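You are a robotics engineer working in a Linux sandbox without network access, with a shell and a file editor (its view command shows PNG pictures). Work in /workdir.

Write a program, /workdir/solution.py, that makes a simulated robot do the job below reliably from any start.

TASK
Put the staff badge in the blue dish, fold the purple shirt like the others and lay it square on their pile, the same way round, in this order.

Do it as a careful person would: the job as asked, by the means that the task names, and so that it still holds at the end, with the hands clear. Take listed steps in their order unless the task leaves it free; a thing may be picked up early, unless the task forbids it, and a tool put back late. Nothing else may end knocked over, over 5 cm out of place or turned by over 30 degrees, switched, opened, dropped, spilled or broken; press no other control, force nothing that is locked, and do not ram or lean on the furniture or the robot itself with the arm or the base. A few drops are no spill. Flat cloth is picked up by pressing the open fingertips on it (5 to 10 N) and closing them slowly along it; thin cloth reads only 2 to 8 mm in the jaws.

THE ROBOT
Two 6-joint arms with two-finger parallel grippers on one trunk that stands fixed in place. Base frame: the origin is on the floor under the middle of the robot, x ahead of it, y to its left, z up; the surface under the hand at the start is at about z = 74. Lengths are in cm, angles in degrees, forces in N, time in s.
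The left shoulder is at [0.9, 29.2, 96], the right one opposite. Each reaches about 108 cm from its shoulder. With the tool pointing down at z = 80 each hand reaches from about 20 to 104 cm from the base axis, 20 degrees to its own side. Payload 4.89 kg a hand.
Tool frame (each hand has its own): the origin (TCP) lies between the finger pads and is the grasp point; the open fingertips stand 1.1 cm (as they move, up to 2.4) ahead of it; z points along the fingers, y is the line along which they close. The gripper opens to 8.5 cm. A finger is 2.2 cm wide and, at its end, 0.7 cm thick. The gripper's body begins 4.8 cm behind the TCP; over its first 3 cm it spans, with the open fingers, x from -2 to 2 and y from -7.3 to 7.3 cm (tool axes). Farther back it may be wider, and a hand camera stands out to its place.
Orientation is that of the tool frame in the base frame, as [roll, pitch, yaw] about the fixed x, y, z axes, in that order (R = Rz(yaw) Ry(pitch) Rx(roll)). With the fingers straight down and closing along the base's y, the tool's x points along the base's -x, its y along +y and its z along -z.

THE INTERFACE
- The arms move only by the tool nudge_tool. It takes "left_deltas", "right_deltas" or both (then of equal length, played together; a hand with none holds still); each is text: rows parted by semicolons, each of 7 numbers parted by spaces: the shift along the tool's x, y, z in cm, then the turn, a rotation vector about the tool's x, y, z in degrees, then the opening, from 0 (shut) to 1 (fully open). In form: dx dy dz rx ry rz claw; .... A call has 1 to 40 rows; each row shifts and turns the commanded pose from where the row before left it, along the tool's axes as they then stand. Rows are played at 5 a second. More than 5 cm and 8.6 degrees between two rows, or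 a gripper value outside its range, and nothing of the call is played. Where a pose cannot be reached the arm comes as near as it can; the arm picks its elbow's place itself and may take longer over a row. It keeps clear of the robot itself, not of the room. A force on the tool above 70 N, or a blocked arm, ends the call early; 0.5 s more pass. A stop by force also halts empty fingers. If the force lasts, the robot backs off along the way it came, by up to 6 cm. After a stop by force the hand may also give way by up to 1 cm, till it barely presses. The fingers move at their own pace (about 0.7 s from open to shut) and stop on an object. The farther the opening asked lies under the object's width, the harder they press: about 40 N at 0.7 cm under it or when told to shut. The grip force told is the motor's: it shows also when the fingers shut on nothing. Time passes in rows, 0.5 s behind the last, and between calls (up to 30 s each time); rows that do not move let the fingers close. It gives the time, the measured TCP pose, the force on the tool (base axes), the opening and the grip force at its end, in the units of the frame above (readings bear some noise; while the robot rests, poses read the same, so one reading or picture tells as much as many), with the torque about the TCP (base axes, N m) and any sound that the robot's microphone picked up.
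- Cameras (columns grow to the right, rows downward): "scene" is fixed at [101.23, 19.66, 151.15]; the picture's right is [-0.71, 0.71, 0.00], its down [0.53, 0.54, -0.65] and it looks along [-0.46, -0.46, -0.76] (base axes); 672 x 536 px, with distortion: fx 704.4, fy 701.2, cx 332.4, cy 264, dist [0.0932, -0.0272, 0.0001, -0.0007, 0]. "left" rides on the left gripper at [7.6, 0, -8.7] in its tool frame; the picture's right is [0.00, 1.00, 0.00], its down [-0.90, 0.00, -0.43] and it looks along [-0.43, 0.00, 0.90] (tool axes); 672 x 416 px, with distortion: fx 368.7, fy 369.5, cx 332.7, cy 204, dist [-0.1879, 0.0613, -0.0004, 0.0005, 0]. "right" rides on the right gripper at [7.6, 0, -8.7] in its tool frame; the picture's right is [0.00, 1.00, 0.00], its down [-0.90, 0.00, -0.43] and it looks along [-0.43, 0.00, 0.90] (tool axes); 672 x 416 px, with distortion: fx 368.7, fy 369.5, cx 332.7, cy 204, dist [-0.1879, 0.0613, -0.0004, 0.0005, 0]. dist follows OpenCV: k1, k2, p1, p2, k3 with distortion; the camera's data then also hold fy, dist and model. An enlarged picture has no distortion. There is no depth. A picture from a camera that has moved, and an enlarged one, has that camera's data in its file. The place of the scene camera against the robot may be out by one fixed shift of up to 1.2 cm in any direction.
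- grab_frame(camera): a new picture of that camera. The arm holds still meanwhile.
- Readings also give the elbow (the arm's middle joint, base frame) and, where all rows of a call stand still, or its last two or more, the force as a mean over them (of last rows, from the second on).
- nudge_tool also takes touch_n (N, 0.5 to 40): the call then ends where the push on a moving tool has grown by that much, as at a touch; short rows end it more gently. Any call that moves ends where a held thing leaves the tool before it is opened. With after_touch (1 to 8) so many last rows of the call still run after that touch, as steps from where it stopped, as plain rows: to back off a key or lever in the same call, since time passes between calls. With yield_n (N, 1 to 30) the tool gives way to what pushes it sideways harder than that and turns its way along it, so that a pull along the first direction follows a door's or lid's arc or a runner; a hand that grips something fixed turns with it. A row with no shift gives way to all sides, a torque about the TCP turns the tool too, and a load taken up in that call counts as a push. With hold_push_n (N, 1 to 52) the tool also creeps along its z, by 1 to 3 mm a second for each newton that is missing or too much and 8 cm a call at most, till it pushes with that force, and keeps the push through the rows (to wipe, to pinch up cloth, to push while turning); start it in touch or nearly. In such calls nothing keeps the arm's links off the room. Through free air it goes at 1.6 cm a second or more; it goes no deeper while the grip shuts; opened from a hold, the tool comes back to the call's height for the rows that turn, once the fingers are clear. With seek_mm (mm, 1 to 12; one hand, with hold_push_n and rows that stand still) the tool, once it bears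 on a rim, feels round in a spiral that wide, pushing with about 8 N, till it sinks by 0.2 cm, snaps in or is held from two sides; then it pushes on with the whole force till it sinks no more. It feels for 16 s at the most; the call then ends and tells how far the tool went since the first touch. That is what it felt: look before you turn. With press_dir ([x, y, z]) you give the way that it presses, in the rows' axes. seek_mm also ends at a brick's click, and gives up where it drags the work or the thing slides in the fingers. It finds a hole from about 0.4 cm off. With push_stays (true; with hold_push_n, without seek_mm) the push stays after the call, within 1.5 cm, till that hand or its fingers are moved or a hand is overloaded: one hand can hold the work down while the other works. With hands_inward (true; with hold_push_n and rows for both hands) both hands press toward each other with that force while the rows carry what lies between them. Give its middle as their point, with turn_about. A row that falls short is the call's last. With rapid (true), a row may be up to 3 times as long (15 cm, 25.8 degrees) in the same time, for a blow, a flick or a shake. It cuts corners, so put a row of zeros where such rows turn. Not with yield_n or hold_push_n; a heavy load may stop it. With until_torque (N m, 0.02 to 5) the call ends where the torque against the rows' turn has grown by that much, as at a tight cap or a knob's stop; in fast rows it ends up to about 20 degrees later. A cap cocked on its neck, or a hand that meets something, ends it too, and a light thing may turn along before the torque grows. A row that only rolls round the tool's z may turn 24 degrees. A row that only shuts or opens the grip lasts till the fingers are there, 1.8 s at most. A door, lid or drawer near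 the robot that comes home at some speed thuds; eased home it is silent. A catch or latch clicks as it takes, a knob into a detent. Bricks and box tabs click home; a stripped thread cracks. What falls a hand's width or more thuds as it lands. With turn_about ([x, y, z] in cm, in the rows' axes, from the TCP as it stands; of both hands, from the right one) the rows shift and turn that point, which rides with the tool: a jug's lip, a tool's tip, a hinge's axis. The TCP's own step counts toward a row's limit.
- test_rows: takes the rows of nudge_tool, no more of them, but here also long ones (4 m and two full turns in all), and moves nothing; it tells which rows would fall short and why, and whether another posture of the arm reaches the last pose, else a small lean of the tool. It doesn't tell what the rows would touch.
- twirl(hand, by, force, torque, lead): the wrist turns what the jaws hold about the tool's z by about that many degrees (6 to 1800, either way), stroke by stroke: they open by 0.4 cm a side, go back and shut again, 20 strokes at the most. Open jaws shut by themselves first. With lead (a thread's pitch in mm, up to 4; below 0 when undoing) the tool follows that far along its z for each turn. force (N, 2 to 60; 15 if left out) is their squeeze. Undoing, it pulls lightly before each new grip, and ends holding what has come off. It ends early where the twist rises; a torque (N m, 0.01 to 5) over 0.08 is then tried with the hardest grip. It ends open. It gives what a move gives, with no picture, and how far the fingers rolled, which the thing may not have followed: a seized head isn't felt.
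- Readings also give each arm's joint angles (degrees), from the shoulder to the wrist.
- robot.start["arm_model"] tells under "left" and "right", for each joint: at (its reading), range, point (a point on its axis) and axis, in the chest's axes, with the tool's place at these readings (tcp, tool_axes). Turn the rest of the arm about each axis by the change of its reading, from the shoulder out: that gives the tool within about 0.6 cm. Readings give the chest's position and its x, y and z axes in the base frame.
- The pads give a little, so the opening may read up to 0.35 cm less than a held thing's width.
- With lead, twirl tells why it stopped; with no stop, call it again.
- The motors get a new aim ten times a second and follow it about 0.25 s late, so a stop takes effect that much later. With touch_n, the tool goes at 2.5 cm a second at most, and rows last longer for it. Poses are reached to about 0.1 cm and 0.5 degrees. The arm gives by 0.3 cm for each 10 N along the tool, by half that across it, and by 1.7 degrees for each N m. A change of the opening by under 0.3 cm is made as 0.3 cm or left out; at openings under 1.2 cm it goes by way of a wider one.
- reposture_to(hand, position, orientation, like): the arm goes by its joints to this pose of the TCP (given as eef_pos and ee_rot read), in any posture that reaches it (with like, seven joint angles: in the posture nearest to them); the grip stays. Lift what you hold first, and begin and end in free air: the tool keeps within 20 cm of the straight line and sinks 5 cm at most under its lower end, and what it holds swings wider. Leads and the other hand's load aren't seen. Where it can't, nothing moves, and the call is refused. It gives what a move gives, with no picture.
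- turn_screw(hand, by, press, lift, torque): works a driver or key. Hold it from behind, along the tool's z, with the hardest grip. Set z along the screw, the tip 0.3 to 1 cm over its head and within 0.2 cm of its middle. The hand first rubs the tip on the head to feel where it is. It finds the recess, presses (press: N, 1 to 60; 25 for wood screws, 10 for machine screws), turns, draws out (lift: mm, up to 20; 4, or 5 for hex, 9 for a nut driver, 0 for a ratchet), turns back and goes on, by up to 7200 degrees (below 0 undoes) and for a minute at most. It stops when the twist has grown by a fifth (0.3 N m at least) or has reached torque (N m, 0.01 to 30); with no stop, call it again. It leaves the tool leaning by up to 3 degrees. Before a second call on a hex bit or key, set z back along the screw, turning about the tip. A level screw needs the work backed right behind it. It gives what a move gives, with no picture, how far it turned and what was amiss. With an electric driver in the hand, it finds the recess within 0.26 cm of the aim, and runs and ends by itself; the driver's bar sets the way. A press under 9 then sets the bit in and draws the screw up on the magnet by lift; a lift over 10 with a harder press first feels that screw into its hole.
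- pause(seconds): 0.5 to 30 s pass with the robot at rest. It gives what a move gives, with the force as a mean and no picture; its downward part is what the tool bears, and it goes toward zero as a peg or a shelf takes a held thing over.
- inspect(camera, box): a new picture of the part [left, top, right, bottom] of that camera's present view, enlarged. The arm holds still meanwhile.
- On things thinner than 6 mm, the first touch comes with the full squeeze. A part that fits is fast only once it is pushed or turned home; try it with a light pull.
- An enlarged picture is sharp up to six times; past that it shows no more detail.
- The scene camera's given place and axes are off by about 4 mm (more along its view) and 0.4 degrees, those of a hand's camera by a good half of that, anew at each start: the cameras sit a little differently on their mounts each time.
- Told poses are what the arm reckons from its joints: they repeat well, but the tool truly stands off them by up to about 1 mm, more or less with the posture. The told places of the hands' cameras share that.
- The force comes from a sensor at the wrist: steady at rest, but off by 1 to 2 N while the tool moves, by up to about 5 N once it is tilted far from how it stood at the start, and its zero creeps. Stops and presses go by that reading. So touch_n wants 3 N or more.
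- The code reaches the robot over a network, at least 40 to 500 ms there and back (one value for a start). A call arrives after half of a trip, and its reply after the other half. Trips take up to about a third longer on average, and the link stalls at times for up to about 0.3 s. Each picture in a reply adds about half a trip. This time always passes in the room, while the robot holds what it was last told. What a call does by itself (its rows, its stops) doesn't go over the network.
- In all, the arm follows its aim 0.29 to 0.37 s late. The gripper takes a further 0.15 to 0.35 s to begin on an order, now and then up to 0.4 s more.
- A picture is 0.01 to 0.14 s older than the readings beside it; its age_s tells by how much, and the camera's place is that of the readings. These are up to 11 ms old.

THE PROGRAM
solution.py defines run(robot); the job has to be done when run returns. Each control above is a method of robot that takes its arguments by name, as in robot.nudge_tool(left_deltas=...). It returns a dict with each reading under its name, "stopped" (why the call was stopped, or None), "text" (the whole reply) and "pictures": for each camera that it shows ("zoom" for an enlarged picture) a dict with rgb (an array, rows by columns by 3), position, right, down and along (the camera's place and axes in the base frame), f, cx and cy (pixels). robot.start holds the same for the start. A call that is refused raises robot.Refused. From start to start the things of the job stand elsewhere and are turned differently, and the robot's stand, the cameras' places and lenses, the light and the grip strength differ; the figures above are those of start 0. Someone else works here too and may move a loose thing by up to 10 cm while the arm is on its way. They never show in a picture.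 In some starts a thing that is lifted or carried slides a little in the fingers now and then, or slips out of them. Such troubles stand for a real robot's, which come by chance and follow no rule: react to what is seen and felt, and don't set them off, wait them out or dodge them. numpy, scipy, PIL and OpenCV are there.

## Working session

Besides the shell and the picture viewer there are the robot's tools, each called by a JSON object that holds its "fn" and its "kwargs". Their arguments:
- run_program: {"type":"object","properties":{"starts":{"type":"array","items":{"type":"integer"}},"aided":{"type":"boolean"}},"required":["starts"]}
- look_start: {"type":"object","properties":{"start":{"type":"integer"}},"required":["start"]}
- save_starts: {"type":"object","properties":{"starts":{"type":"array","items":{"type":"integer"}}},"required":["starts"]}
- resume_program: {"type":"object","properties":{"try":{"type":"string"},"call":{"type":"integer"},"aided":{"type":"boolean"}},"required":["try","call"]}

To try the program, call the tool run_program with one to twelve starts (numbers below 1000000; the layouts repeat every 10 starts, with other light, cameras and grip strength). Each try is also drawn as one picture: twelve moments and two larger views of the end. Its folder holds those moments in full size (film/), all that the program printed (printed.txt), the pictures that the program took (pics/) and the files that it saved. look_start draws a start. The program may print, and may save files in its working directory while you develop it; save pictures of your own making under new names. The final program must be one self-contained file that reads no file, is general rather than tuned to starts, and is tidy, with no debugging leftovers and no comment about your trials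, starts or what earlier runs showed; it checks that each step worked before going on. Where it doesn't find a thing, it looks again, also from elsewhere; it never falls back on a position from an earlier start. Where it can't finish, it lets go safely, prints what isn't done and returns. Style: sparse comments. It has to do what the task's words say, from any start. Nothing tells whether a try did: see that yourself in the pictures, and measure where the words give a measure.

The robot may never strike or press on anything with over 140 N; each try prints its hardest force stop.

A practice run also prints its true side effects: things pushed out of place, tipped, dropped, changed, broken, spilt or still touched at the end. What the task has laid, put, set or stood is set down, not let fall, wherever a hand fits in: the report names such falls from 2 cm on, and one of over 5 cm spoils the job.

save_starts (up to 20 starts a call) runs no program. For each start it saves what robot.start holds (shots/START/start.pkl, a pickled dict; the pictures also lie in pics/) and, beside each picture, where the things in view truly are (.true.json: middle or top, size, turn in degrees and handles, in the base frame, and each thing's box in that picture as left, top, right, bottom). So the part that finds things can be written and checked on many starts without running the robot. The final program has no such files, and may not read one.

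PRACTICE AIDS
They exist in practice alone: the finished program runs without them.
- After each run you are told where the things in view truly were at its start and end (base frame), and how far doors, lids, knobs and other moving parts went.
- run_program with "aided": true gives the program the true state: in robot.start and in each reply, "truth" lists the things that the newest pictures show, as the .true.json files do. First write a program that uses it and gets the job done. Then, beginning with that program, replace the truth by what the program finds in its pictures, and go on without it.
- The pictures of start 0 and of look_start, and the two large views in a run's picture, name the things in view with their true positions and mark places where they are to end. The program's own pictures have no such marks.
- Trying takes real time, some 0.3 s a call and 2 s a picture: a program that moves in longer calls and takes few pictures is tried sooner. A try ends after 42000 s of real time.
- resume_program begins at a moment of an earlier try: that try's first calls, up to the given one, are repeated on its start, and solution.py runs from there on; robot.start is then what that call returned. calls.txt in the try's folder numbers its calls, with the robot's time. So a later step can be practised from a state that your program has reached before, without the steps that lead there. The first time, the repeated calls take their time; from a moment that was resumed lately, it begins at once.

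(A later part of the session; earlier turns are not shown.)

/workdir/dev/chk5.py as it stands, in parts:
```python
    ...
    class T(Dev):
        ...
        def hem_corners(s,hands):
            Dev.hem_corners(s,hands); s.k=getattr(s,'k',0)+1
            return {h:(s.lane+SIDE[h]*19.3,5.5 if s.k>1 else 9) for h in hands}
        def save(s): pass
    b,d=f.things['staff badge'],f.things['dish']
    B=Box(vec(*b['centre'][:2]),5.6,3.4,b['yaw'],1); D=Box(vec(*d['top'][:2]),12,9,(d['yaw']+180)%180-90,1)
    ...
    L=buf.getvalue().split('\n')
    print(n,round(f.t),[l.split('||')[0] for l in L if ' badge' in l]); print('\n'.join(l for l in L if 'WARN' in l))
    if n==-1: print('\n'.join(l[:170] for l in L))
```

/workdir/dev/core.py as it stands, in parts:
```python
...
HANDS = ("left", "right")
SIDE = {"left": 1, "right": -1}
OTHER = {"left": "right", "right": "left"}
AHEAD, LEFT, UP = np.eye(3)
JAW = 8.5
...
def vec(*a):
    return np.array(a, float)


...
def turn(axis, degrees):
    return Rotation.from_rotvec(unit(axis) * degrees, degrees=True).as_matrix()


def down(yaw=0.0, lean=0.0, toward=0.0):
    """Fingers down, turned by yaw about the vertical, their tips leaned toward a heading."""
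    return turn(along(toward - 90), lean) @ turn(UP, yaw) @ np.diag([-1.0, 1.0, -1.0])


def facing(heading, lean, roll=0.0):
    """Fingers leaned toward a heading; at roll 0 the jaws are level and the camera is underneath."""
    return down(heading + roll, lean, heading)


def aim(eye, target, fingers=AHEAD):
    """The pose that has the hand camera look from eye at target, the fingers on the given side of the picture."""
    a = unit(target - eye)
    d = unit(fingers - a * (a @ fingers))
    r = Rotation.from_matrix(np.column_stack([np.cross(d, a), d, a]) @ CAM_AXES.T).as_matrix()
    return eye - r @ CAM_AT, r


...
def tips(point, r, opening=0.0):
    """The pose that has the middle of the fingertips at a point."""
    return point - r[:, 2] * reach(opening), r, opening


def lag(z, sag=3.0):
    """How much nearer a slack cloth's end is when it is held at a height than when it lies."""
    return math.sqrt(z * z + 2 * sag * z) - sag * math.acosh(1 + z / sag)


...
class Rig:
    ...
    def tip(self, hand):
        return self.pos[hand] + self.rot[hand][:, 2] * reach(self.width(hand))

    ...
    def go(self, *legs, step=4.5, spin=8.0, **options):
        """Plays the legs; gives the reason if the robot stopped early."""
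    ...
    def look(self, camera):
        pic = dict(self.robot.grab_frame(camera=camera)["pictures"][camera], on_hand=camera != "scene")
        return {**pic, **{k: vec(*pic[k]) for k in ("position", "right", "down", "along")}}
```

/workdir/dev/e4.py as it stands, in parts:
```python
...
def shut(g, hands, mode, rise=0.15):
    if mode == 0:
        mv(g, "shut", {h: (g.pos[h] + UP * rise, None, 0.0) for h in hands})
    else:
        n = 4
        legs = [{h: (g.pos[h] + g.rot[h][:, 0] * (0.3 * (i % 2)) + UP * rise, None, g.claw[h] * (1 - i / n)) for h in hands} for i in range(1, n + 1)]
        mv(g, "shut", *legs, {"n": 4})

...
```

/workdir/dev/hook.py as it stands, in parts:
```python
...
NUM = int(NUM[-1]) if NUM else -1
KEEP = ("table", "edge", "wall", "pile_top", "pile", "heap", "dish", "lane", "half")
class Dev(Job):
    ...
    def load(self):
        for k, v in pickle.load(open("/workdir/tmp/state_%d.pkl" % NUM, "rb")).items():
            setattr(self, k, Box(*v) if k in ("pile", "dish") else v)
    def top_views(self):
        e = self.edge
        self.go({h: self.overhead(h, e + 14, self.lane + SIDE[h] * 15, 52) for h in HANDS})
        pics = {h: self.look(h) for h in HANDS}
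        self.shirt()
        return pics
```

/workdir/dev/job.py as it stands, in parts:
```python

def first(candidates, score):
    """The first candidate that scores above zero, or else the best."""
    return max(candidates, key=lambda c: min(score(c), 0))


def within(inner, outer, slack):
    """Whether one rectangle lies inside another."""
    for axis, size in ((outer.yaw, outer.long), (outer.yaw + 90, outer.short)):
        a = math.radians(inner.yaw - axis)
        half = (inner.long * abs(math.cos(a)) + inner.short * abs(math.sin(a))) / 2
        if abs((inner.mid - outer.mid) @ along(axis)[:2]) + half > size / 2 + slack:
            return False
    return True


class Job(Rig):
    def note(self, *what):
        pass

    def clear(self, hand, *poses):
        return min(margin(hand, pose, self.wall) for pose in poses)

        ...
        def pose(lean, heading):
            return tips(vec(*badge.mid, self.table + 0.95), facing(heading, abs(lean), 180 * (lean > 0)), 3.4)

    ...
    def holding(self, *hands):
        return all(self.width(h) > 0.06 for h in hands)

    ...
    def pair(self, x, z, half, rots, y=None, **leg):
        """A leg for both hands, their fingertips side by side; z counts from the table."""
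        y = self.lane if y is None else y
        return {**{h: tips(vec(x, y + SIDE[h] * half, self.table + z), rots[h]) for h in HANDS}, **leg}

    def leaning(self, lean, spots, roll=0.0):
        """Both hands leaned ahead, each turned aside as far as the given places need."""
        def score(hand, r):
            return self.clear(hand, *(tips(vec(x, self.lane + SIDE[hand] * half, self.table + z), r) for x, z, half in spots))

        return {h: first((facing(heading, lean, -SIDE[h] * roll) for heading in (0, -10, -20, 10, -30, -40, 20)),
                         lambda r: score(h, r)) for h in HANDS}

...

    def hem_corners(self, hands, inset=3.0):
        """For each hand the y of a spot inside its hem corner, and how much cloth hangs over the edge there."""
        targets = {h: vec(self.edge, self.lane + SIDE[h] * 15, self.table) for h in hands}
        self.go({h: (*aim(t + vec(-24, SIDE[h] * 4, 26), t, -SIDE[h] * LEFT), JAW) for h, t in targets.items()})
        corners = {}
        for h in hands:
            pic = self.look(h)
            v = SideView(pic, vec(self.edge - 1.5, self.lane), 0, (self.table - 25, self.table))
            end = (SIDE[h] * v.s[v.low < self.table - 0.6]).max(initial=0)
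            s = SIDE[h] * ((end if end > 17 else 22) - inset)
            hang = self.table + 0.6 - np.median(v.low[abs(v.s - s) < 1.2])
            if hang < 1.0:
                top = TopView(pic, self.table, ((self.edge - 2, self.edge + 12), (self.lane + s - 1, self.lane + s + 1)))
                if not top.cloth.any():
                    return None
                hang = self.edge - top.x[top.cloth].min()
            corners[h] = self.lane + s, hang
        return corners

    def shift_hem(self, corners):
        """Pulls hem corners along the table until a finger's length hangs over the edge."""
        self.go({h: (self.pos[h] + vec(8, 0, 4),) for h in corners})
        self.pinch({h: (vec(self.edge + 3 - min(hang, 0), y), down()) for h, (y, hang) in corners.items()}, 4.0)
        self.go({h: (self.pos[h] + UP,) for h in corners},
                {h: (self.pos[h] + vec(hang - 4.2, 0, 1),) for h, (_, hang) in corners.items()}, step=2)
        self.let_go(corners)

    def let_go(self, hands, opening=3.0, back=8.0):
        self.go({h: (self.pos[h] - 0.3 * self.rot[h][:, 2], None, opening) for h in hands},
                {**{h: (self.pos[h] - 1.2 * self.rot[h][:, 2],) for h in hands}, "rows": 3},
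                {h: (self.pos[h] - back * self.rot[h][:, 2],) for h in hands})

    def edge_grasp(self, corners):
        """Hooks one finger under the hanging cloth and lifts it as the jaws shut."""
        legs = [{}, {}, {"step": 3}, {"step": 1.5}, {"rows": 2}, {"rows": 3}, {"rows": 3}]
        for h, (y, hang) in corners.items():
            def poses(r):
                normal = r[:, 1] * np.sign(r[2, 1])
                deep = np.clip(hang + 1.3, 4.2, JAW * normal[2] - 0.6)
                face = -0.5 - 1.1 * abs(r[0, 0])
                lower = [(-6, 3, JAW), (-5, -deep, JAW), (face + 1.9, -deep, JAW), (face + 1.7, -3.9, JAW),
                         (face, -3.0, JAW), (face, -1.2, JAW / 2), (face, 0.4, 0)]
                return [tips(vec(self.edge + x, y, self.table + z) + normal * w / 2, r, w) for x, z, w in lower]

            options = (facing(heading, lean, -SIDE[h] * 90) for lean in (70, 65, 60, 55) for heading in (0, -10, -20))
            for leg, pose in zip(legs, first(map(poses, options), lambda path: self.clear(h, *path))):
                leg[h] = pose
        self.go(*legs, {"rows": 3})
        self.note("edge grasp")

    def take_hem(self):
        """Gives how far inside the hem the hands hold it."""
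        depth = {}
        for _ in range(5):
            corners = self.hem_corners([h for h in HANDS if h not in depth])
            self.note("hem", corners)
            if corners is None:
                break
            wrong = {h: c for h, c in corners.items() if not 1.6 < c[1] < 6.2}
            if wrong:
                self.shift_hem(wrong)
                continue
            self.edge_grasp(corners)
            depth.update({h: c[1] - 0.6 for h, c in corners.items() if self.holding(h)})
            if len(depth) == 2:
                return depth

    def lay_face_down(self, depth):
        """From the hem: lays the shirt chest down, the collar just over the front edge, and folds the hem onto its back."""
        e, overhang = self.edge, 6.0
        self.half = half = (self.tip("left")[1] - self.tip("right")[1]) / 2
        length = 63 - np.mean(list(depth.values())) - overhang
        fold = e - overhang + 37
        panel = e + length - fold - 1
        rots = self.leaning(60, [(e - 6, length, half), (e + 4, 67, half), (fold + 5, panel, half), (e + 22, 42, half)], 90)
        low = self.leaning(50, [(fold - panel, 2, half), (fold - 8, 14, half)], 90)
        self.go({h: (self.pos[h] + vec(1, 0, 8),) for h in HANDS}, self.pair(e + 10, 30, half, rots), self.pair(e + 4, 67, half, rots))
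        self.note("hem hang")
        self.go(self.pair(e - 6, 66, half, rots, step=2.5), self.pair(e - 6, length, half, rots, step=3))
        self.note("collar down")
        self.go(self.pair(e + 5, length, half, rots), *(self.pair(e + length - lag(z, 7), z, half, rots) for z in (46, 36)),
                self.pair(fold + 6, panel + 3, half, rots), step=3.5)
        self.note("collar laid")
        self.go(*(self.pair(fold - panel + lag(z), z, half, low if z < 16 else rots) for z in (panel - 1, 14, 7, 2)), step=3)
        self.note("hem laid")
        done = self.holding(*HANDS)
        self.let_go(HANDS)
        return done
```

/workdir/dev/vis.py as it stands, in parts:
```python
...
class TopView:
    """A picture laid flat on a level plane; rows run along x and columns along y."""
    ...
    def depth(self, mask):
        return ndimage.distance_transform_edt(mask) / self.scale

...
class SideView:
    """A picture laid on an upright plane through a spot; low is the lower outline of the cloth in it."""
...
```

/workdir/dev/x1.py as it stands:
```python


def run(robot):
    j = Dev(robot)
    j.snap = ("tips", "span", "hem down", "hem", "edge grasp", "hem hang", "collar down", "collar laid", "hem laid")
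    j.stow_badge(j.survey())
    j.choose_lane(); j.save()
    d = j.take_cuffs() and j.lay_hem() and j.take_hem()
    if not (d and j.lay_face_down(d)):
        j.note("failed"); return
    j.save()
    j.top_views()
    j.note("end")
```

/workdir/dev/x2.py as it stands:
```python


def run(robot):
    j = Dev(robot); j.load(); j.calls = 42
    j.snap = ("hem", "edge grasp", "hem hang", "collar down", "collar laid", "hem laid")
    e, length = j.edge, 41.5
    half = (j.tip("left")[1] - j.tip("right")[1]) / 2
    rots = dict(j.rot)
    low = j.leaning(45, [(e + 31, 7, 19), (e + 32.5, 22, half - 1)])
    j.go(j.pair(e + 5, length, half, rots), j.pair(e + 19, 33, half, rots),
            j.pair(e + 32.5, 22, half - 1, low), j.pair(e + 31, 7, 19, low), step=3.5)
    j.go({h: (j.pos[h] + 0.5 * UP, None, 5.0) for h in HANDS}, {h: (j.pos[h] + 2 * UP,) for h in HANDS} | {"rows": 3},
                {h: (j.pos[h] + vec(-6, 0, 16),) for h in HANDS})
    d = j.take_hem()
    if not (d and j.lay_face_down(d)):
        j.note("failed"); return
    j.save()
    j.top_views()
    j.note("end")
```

View /workdir/tmp/m.png

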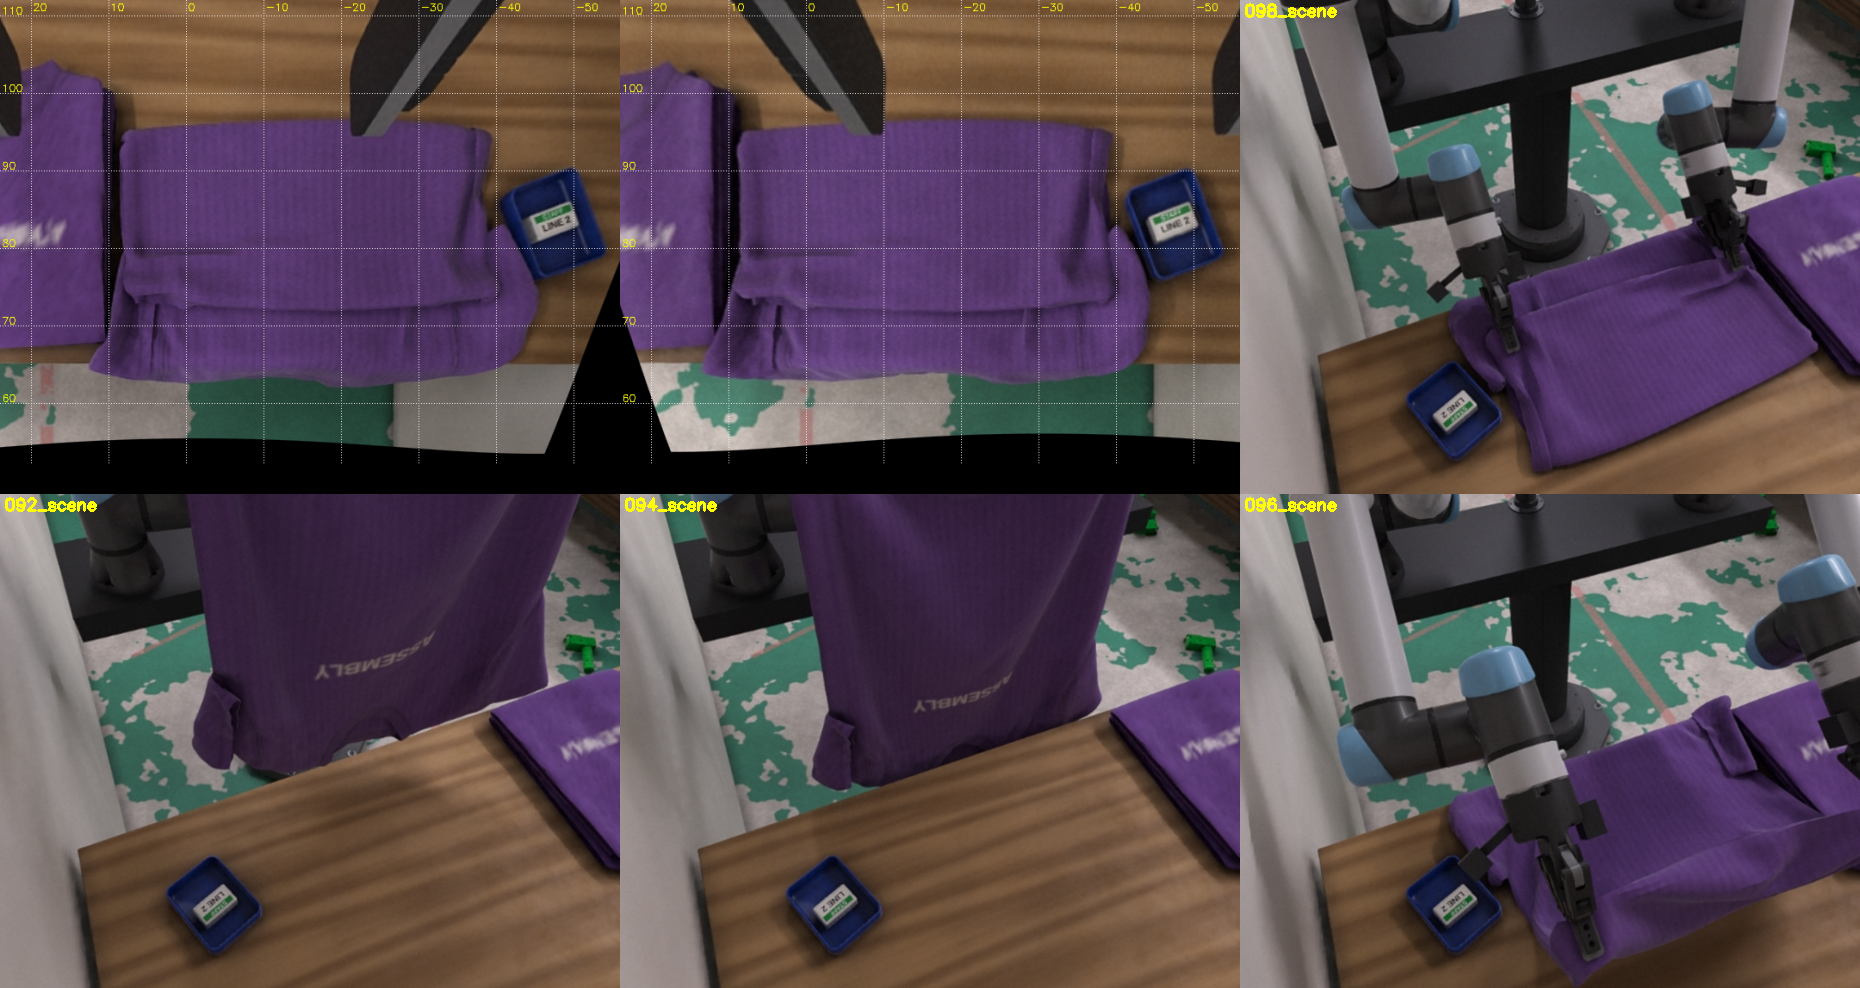

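```bash
cd /workdir/dev; python3 - <<'E'
s=open('job.py').read()
i=s.index('    def hem_corners'); j=s.index('    def shift_hem')
s=s[:i]+'''    def front_pictures(self, hands):
        targets = {h: vec(self.edge, self.lane + SIDE[h] * 15, self.table) for h in hands}
        self.go({h: (*aim(t + vec(-24, SIDE[h] * 4, 26), t, -SIDE[h] * LEFT), JAW) for h, t in targets.items()})
        return {h: self.look(h) for h in hands}

    def lip(self, pic):
        return SideView(pic, vec(self.edge - 1.5, self.lane), 0, (self.table - 25, self.table))

    def overhang(self, pic, y):
        """How much cloth hangs over the front edge at y; below zero where it ends short of the edge."""
        v = self.lip(pic)
        hang = self.table + 0.6 - np.median(v.low[abs(self.lane + v.s - y) < 1.2])
        if hang < 1.0:
            top = TopView(pic, self.table, ((self.edge - 2, self.edge + 12), (y - 1, y + 1)))
            hang = self.edge - top.x[top.cloth].min(initial=self.edge + 12)
        return hang

    def hem_corners(self, hands):
        """For each hand the y of a spot inside its hem corner, and the overhang there."""
        corners = {}
        for h, pic in self.front_pictures(hands).items():
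            v = self.lip(pic)
            end = (SIDE[h] * v.s[v.low < self.table - 0.6]).max(initial=0)
            y = self.lane + SIDE[h] * ((end if end > 17 else 22) - INSET)
            corners[h] = y, self.overhang(pic, y)
        return corners

'''+s[j:]
i=s.index('    def edge_grasp'); j=s.index('    def take_hem')
s=s[:i]+'''    def hook(self, hand, y, hang, roll):
        """Legs that hook one finger under cloth that hangs over the edge and lift it as the jaws shut."""
        def poses(r):
            normal = r[:, 1] * np.sign(r[2, 1])
            deep = np.clip(hang + 1.3, 4.2, JAW * normal[2] - 0.6)
            face = -0.5 - 1.1 * abs(r[0, 0])
            lower = [(-6, 3, JAW), (-5, -deep, JAW), (face + 1.9, -deep, JAW), (face + 1.7, -3.9, JAW),
                     (face, -3.0, JAW), (face, -1.2, JAW / 2), (face, 0.4, 0)]
            return [tips(vec(self.edge + x, y, self.table + z) + normal * w / 2, r, w) for x, z, w in lower]

        options = (facing(heading, lean, roll) for lean in (70, 65, 60, 55) for heading in (0, -10, -20, -30, -40, -50))
        path = first(map(poses, options), lambda p: self.clear(hand, *p))
        paces = ({}, {}, {"step": 3}, {"step": 1.5}, {"rows": 2}, {"rows": 3}, {"rows": 3})
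        return [{hand: pose, **pace} for pose, pace in zip(path, paces)] + [{"rows": 3}]

'''+s[j:]
s=s.replace('''            self.edge_grasp(corners)
''','''            self.go(*together(*(self.hook(h, *c, -SIDE[h] * 90) for h, c in corners.items())))
            self.note("edge grasp")
''')
s=s.replace('''            if corners is None:
                break
            wrong = {h: c for h, c in corners.items() if not 1.6 < c[1] < 6.2}''','''            if min(c[1] for c in corners.values()) < -10:
                break
            wrong = {h: c for h, c in corners.items() if not 1.6 < c[1] < 6.4}''')
s=s.replace('''def within(''','''def together(*paths):
    """Joins lists of legs so that they are played side by side."""
    return [{k: v for leg in legs for k, v in leg.items()} for legs in itertools.zip_longest(*paths, fillvalue={})]


def within(''')
s=s.replace('''

def first(''','''

INSET = 3.0
SHIRT = 68.5
COLLAR_OUT = 10.3


def first(''',1)
i=s.index('    def lay_face_down')
s=s[:i]+'''    def lay_face_down(self, depth):
        """From the hem: lays the shirt chest down, the shoulders over the front edge, and folds the hem up to them."""
        e = self.edge
        self.half = half = (self.tip("left")[1] - self.tip("right")[1]) / 2
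        length = SHIRT - np.mean(list(depth.values())) - COLLAR_OUT
        self.fold = fold = e - COLLAR_OUT + self.pile.long + 1
        panel = e + length - fold - 1
        rots = self.leaning(60, [(e - 6, length, half), (e + 4, 68, half), (fold + 6, panel + 3, half), (e + 22, 42, half)], 90)
        low = self.leaning(55, [(fold - panel, 2, half), (fold - 8, 14, half)], 90)
        self.go({h: (self.pos[h] + vec(1, 0, 8),) for h in HANDS}, self.pair(e + 10, 30, half, rots), self.pair(e + 4, 68, half, rots))
        self.note("hem hang")
        self.go(self.pair(e - 6, 66, half, rots, step=2.5), self.pair(e - 6, length - 1, half, rots, step=3),
                self.pair(e + 5, length - 1, half, rots), *(self.pair(e + length - lag(z, 7), z, half, rots) for z in (46, 36)),
                self.pair(fold + 6, panel + 3, half, rots),
                *(self.pair(fold - panel + lag(z), z, half, low if z < 16 else rots) for z in (panel - 1, 14, 7, 1.8)), step=3.5)
        self.note("hem laid")
        done = self.holding(*HANDS)
        self.let_go(HANDS)
        return done

    def nip(self, spot, r, opening, layers):
        """The pose that has the lower open fingertip on cloth of so many layers."""
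        return tips(vec(*spot, self.table + 0.1 * layers + 1.1 * abs(r[2, 0]) + opening / 2 * abs(r[2, 1])), r, opening)

    def fold_side(self, far, hang):
        """Folds one side over: its own hand takes the far corner, the other hand the shoulder."""
        near, side, crease = OTHER[far], SIDE[far], self.pile.short / 2
        rim = self.half + INSET + 0.3
        if far == "left":
            rim = min(rim, self.pile.mid[1] - self.pile.short / 2 - 1.6 - self.lane)
        x, opening = self.fold - 3.0, 4.5

        def arc(held, angle, lift=0.0):
            radius = held - crease - 0.9 * angle / 180
            a = math.radians(angle)
            return self.lane + side * (crease + radius * math.cos(a)), self.table + radius * math.sin(a) + 0.6 + angle / 130 + lift

        def reaching(pose):
            return first((pose(facing(0, lean, 180)) for lean in range(0, 55, 5)), lambda p: self.clear(far, p))

        def reaching(pose):
            return first((pose(down(0, lean, 0)) for lean in range(0, 60, 5)), lambda p: self.clear(far, p))

        p, r, _ = reaching(lambda r: self.nip((x, self.lane + side * (rim - opening / 2)), r, opening, 3))
        hook = self.hook(near, self.lane + side * self.half, hang, side * 90)
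        self.go(*together([{far: (p + 14 * UP, r, opening)}, {far: (p + 3 * UP,)}], hook))
        self.note("shoulder")
        self.go({far: (p,)}, step=0.5, touch_n=11)
        self.go({far: (self.pos[far] + 0.15 * UP, None, 0.0)})
        self.note("corner", x, rim)
        if not self.holding(*HANDS):
            return False
        start, xn = self.rot[near], self.tip(near)[0]
        legs = []
        for angle in (45, 90, 135, 180):
            goal = vec(x, *arc(rim - opening + 0.6, angle))
            legs.append({far: reaching(lambda r: tips(goal + 1.1 * abs(r[2, 0]) * UP, r)),
                         near: tips(vec(xn, *arc(self.half, angle)), start @ turn(UP, side * angle))})
        self.go(*legs, step=2.5)
        self.note("folded")
        self.go({far: (self.pos[far] - side * 0.3 * LEFT, None, 3.0), near: (self.pos[near] - 0.3 * self.rot[near][:, 2], None, 2.5)},
                {far: (self.pos[far] - side * 1.5 * LEFT,), near: (self.pos[near] - 1.2 * self.rot[near][:, 2],), "rows": 3},
                {far: (self.pos[far] + vec(0, -side * 5, 1),), near: (self.pos[near] - 7 * self.rot[near][:, 2],), "rows": 3},
                {far: (self.pos[far] + vec(-4, -side * 3, 14),), near: (self.pos[near] + vec(-12, -side * 6, 12),)})
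        return True

    def fold_sides(self):
        pics = self.front_pictures(HANDS)
        hangs = {h: self.overhang(pics[h], self.lane + SIDE[h] * self.half) for h in HANDS}
        self.note("shoulders", hangs, [self.overhang(pics["left"], self.lane + u) for u in (0, 4, 7, 10, 14, 17, 20, 23)])
        return all(self.fold_side(h, hangs[h]) for h in ("right", "left"))
'''
open('job.py','w').write(s)
s=open('hook.py').read().replace('"lane", "half")','"lane", "half", "fold")')
open('hook.py','w').write(s)
open('x2.py','w').write('''

def run(robot):
    j = Dev(robot); j.load(); j.calls = 69
    j.snap = ("hem laid", "shoulders", "corner", "folded")
    j.lay_face_down({"left": 5.0, "right": 5.5})
    j.save()
    j.fold_sides()
    j.top_views()
    j.note("end")
''')
s=open('x1.py').read().replace('    j.save()\n    j.top_views()','    j.save()\n    j.fold_sides()\n    j.top_views()')
open('x1.py','w').write(s)
s=open('chk5.py').read().replace("        def save(s): pass","        def save(s): pass\n        def overhang(s,*a): return 4.5").replace("s.lane+SIDE[h]*19.3,5.5 if s.k>1 else 9","s.lane+SIDE[h]*20,5.5")
s=s.replace("[l.split('||')[0] for l in L if ' badge' in l]","").replace("if n==-1:","if str(n) in sys.argv:")
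open('chk5.py','w').write(s)
E
cat core.py vis.py job.py hook.py x1.py > ../solution.py; python3 chk5.py 3 | cut -c1-200 | grep -v '^$'
```

```text
0 140
1 142
2 141
    WARN #62 left row 6/11 m -1.2 (87.7 -9.9 79.5) (25.6 86.0 0.0 95.0 94.3 25.2) spare -0.9 right 6.4
3 143
    WARN #53 left row 16/30 m -0.7 (66.2 -45.8 72.4) (47.9 104.2 0.0 164.2 88.2 -91.0) spare -0.4 right -17.1
    WARN #58 left row 14/34 m -1.8 (87.9 -4.2 90.5) (21.7 77.6 0.0 82.3 91.9 21.7) spare -1.5 right 11.9
    WARN #62 left row 6/11 m -2.0 (87.1 -19.3 79.6) (32.6 88.7 0.0 110.1 103.2 30.1) spare -1.7 right -3.0
#4 t9 r1 badge ((76.8 -11.8) 5.6 3.4 -6.0 1) 30 || l (60.4 21.0 126.9) w8.50 F(0.0 0.0 0.0) | r (68.1 -10.9 87.1) w6.50 F(0.0 0.0 0.0)
#10 t20 r1 dish ((90.5 -54.2) 12 9 2.0 1) (90.5 -53.1 77.3) || l (60.4 21.0 126.9) w8.50 F(0.0 0.0 0.0) | r (90.1 -43.6 85.9) w3.40 F(0.0 0.0 0.0)
#15 t27 r1 placed ((90.5 -54.2) 5.6 3.4 92.0 1) ((90.5 -54.2) 12 9 2.0 1) || l (60.4 21.0 126.9) w8.50 F(0.0 0.0 0.0) | r (90.2 -45.1 87.7) w8.50 F(0.0 0.0 0.0)
#26 t48 r1 tips (((64.0 -15.0 100.0) 5 -80) ((74.0 -4.0 107.0) 5 -92)) || l (53.1 15.3 118.7) w8.50 F(0.0 0.0 0.0) | r (66.0 -7.0 170.0) w0.30 F(0.0 0.0 0.0)
#33 t63 r1 span 74.4 || l (76.9 13.1 134.0) w0.30 F(0.0 0.0 0.0) | r (76.9 -62.9 134.0) w0.30 F(0.0 0.0 0.0)
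#35 t66 r1 hem down || l (56.9 12.3 115.5) w0.30 F(0.0 0.0 0.0) | r (56.9 -62.1 115.5) w0.30 F(0.0 0.0 0.0)
#41 t78 r1 hem {left:(-4.9 5.5), right:(-44.9 5.5)} || l (48.9 -9.9 91.4) w8.50 F(0.0 0.0 0.0) | r (48.9 -40.0 91.4) w8.50 F(0.0 0.0 0.0)
#43 t83 r1 edge grasp || l (64.4 -4.9 74.4) w0.30 F(0.0 0.0 0.0) | r (63.9 -44.9 74.4) w0.30 F(0.0 0.0 0.0)
#45 t88 r2 hem hang || l (68.9 -4.9 142.0) w0.30 F(0.0 0.0 0.0) | r (68.9 -44.9 142.0) w0.30 F(0.0 0.0 0.0)
#47 t97 r2 hem laid || l (65.6 -4.9 75.8) w0.30 F(0.0 0.0 0.0) | r (65.6 -44.9 75.8) w0.30 F(0.0 0.0 0.0)
#52 t100 r2 shoulders {left:4.5, right:4.5} (4.5 4.5 4.5 4.5 4.5 4.5 4.5 4.5) || l (48.9 -9.9 91.4) w8.50 F(0.0 0.0 0.0) | r (48.9 -40.0 91.4) w8.50 F(0.0 0.0 0.0)
    WARN #53 left row 16/30 m -0.7 (66.2 -45.8 72.4) (47.9 104.2 0.0 164.2 88.2 -91.0) spare -0.4 right -17.1
#53 t107 r2 shoulder || l (63.6 -44.9 74.4) w0.30 F(0.0 0.0 0.0) | r (88.1 -46.0 77.3) w4.50 F(0.0 0.0 0.0)
#55 t110 r2 corner 88.1 23.3 || l (63.6 -44.9 74.4) w0.30 F(0.0 0.0 0.0) | r (88.1 -46.0 74.2) w0.30 F(0.0 0.0 0.0)
#56 t116 r2 folded || l (63.6 -34.7 76.0) w0.30 F(0.0 0.0 0.0) | r (88.1 -35.2 76.0) w0.30 F(0.0 0.0 0.0)
    WARN #58 left row 14/34 m -1.8 (87.9 -4.2 90.5) (21.7 77.6 0.0 82.3 91.9 21.7) spare -1.5 right 11.9
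#58 t127 r2 shoulder || l (88.1 -4.2 77.4) w4.50 F(0.0 0.0 0.0) | r (64.4 -4.9 74.4) w0.30 F(0.0 0.0 0.0)
#60 t130 r2 corner 88.1 22.9 || l (88.1 -4.2 74.3) w0.30 F(0.0 0.0 0.0) | r (64.4 -4.9 74.4) w0.30 F(0.0 0.0 0.0)
#61 t136 r2 folded || l (88.1 -14.3 76.4) w0.30 F(0.0 0.0 0.0) | r (64.4 -15.2 76.0) w0.30 F(0.0 0.0 0.0)
    WARN #62 left row 6/11 m -2.0 (87.1 -19.3 79.6) (32.6 88.7 0.0 110.1 103.2 30.1) spare -1.7 right -3.0
#65 t143 r2 end || l (63.1 -9.9 116.7) w8.50 F(0.0 0.0 0.0) | r (71.5 -39.9 115.5) w8.50 F(0.0 0.0 0.0)
4 142
    WARN #37 right row 8/22 m -0.8 (77.1 -58.3 108.4) (-24.9 18.6 106.0 179.4 86.0 -2.8) spare 32.4 right -61.3
    WARN #62 left row 6/11 m -2.9 (82.9 -16.5 79.5) (29.9 85.4 0.0 89.7 92.5 29.8) spare -2.6 right 0.1
5 142
6 141
    WARN #50 right row 2/4 m -0.9 (45.4 -39.9 89.5) (-14.3 12.5 161.8 221.8 93.9 -100.3) spare 68.4 right -45.2
    WARN #62 left row 6/11 m -2.4 (82.7 -18.6 79.5) (31.7 86.0 0.0 94.5 95.2 31.4) spare -2.1 right -2.0
7 143
    WARN #33 right row 20/21 m -0.7 (75.2 -55.3 135.4) (-18.6 7.4 78.2 140.1 99.3 6.6) spare 18.3 right -56.2
    WARN #58 left row 14/34 m -0.8 (88.1 2.8 90.5) (17.1 76.9 0.0 76.9 90.0 17.1) spare -0.5 right 18.5
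    WARN #62 left row 6/11 m -1.2 (87.5 -13.0 79.6) (27.9 86.8 0.0 100.1 97.0 27.1) spare -0.9 right 3.4
8 142
    WARN #50 right row 2/4 m -0.9 (45.4 -39.7 89.5) (-13.8 12.6 161.7 221.7 94.2 -100.0) spare 68.3 right -45.1
    WARN #62 left row 6/11 m -2.3 (82.7 -18.4 79.5) (31.7 86.0 0.0 94.5 95.2 31.3) spare -2.0 right -1.8
9 143
    WARN #62 left row 6/11 m -2.7 (82.9 -16.2 79.5) (29.7 85.3 0.0 89.7 92.5 29.7) spare -2.4 right 0.4
```

```bash
cd /workdir/dev; wc -l *.py; cat core.py
```

```text
  148 base.py
   30 cam.py
    8 chk.py
   10 chk4.py
   33 chk5.py
  178 core.py
   18 dbg.py
   23 e1.py
   16 e2.py
   77 e3.py
  199 e4.py
   28 fake.py
   57 hook.py
  445 job.py
   43 kin.py
    6 mk.py
   17 mont.py
   10 ov.py
    7 s1.py
   25 t1.py
   31 t2.py
   10 t3.py
   10 tb.py
   14 th.py
   14 up.py
  249 vis.py
   14 x1.py
   10 x2.py
 1730 total
import itertools
import math
from collections import namedtuple

import cv2
import numpy as np
from scipy import ndimage
from scipy.spatial.transform import Rotation

HANDS = ("left", "right")
SIDE = {"left": 1, "right": -1}
OTHER = {"left": "right", "right": "left"}
AHEAD, LEFT, UP = np.eye(3)
JAW = 8.5
CAM_AT = np.array([7.6, 0, -8.7])
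CAM_AXES = np.array([[0, 1, 0], [-0.903, 0, -0.43], [-0.43, 0, 0.903]]).T


class Trouble(Exception):
    """A step did not work."""


def vec(*a):
    return np.array(a, float)


def unit(v):
    return np.asarray(v, float) / (np.linalg.norm(v) + 1e-12)


def along(heading):
    return vec(math.cos(math.radians(heading)), math.sin(math.radians(heading)), 0)


def turn(axis, degrees):
    return Rotation.from_rotvec(unit(axis) * degrees, degrees=True).as_matrix()


def down(yaw=0.0, lean=0.0, toward=0.0):
    """Fingers down, turned by yaw about the vertical, their tips leaned toward a heading."""
    return turn(along(toward - 90), lean) @ turn(UP, yaw) @ np.diag([-1.0, 1.0, -1.0])


def facing(heading, lean, roll=0.0):
    """Fingers leaned toward a heading; at roll 0 the jaws are level and the camera is underneath."""
    return down(heading + roll, lean, heading)


def aim(eye, target, fingers=AHEAD):
    """The pose that has the hand camera look from eye at target, the fingers on the given side of the picture."""
    a = unit(target - eye)
    d = unit(fingers - a * (a @ fingers))
    r = Rotation.from_matrix(np.column_stack([np.cross(d, a), d, a]) @ CAM_AXES.T).as_matrix()
    return eye - r @ CAM_AT, r


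def gaze(r, target, distance, rise=0.2):
    """The pose of orientation r that shows target above the fingers."""
    return target - r @ (distance * unit(CAM_AXES @ (0, -rise, 1)) + CAM_AT), r


def reach(opening):
    """How far the fingertips stand ahead of the TCP."""
    return 2.4 - 5.7 * (1 - math.sqrt(1 - (max(0, opening / 2 - 0.62) / 5.7) ** 2))


def tips(point, r, opening=0.0):
    """The pose that has the middle of the fingertips at a point."""
    return point - r[:, 2] * reach(opening), r, opening


def lag(z, sag=3.0):
    """How much nearer a slack cloth's end is when it is held at a height than when it lies."""
    return math.sqrt(z * z + 2 * sag * z) - sag * math.acosh(1 + z / sag)


def posture(hand, p, r):
    """An arm's joint angles, its spare reach, and how far right its elbow or wrist gets."""
    mirror = vec(1, -SIDE[hand], 1)
    base = vec(6, -42, 96)
    z, x = r[:, 2] * mirror, r[:, 0] * mirror
    w = p * mirror - 24.2 * z - base
    radius = math.sqrt(max(w[0] ** 2 + w[1] ** 2 - 13.4 ** 2, 1e-6))
    q1 = math.degrees(math.atan2(w[1], w[0]) - math.atan2(13.4, radius))
    out, across = along(q1), along(q1 + 90)
    u = unit(np.cross(z, across))
    a, b = radius - 10 * u @ out, w[2] - 10 * u[2]
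    span = math.hypot(a, b)
    q3 = math.acos(np.clip((span ** 2 - 42.5 ** 2 - 39.2 ** 2) / (2 * 42.5 * 39.2), -1, 1))
    q2 = math.atan2(a, b) - math.atan2(39.2 * math.sin(q3), 42.5 + 39.2 * math.cos(q3))
    rest = [q2, q3, q2 + q3 - math.atan2(-u[2], u @ out), math.acos(np.clip(z @ across, -1, 1)),
            math.atan2(np.cross(-u, x) @ z, -u @ x)]
    right = min((base[1] + k * out[1]) * mirror[1] for k in (a, 42.5 * math.sin(q2)))
    return vec(q1, *np.degrees(rest)), 81.7 - span if radius > 6 else -99, right


def margin(hand, pose, wall):
    """Roughly how many cm a pose is clear of the arm's limits and of the wall."""
    q, spare, right = posture(hand, *pose[:2])
    return min(spare - 0.3, right - wall - 8, (159 - q[2]) / 3, (268 - q[3]) / 3, (q[3] + 60) / 3,
               (72 - abs(q[4] - 90)) / 3, (171 - abs(q[5])) / 3)


def turning(hand, start, end):
    """The turn between two poses as a function of progress, rolling the way the wrist allows."""
    (p, r), (q, s) = start[:2], end[:2]
    z = r.T @ s[:, 2]
    swing = unit(np.cross(UP, z)) * math.acos(np.clip(z[2], -1, 1))
    roll = Rotation.from_matrix(Rotation.from_rotvec(-swing).as_matrix() @ r.T @ s).as_rotvec(degrees=True)[2]

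    def at(f):
        return r @ Rotation.from_rotvec(swing * f).as_matrix() @ turn(UP, roll * f)

    if abs(roll) > 15:
        wrist = [posture(hand, p + f * (q - p), at(f))[0][5] for f in np.linspace(0, 1, 7)]
        if np.abs(np.diff(wrist)).max() > 200:
            roll -= math.copysign(360, roll)
    return at, math.hypot(math.degrees(np.linalg.norm(swing)), roll)


class Rig:
    """The robot, moved by legs: dicts of hand -> (position, orientation, opening), None where unchanged."""

    def __init__(self, robot):
        self.robot = robot
        self.take(robot.start)
        self.asked = {h: min(JAW, self.width(h)) if self.width(h) > 1.5 else 0.0 for h in HANDS}

    def take(self, reply):
        self.last = reply
        self.pos = {h: vec(*reply[h + "_eef_pos"]) for h in HANDS}
        self.rot = {h: Rotation.from_euler("xyz", reply[h + "_ee_rot"], degrees=True).as_matrix() for h in HANDS}

    def width(self, hand):
        return self.last[hand + "_grip_width"]

    def force(self, hand):
        return vec(*self.last[hand + "_wrist_force"])

    def tip(self, hand):
        return self.pos[hand] + self.rot[hand][:, 2] * reach(self.width(hand))

    def plan(self, legs, step, spin):
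        state = {h: (self.pos[h], self.rot[h], self.asked[h]) for h in HANDS}
        path = {h: [] for h in HANDS if any(h in leg for leg in legs)}
        for leg in legs:
            count, moves = leg.get("rows", 1), {}
            for h in path:
                goal = tuple(old if new is None else new for old, new in zip(state[h], (*leg.get(h, ()), *[None] * 3)))
                at, angle = turning(h, state[h], goal)
                far = np.linalg.norm(goal[0] - state[h][0])
                count = max(count, math.ceil(far / leg.get("step", step) - 1e-6), math.ceil(angle / spin - 1e-6))
                moves[h], state[h] = (state[h], goal, at), goal
            for h, ((p, _, c), (q, _, d), at) in moves.items():
                path[h] += [(p + f * (q - p), at(f), c + f * (d - c)) for f in np.arange(1, count + 1) / count]
        return path

    def rows(self, hand, poses):
        p, r, rows = self.pos[hand], self.rot[hand], []
        for q, s, opening in poses:
            row = (*r.T @ (q - p), *Rotation.from_matrix(r.T @ s).as_rotvec(degrees=True), np.clip(opening / JAW, 0, 1))
            rows.append(" ".join("%.3f" % v for v in row))
            p, r = q, s
        return "; ".join(rows)

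    def go(self, *legs, step=4.5, spin=8.0, **options):
        """Plays the legs; gives the reason if the robot stopped early."""
        path = self.plan(legs, step, spin)
        for i in range(0, max(map(len, path.values())), 40):
            part = {h: poses[i:i + 40] for h, poses in path.items()}
            self.take(self.robot.nudge_tool(**{h + "_deltas": self.rows(h, v) for h, v in part.items()}, **options))
            self.asked.update({h: poses[-1][2] for h, poses in part.items()})
            if self.last["stopped"]:
                return self.last["stopped"]

    def look(self, camera):
        pic = dict(self.robot.grab_frame(camera=camera)["pictures"][camera], on_hand=camera != "scene")
        return {**pic, **{k: vec(*pic[k]) for k in ("position", "right", "down", "along")}}
```

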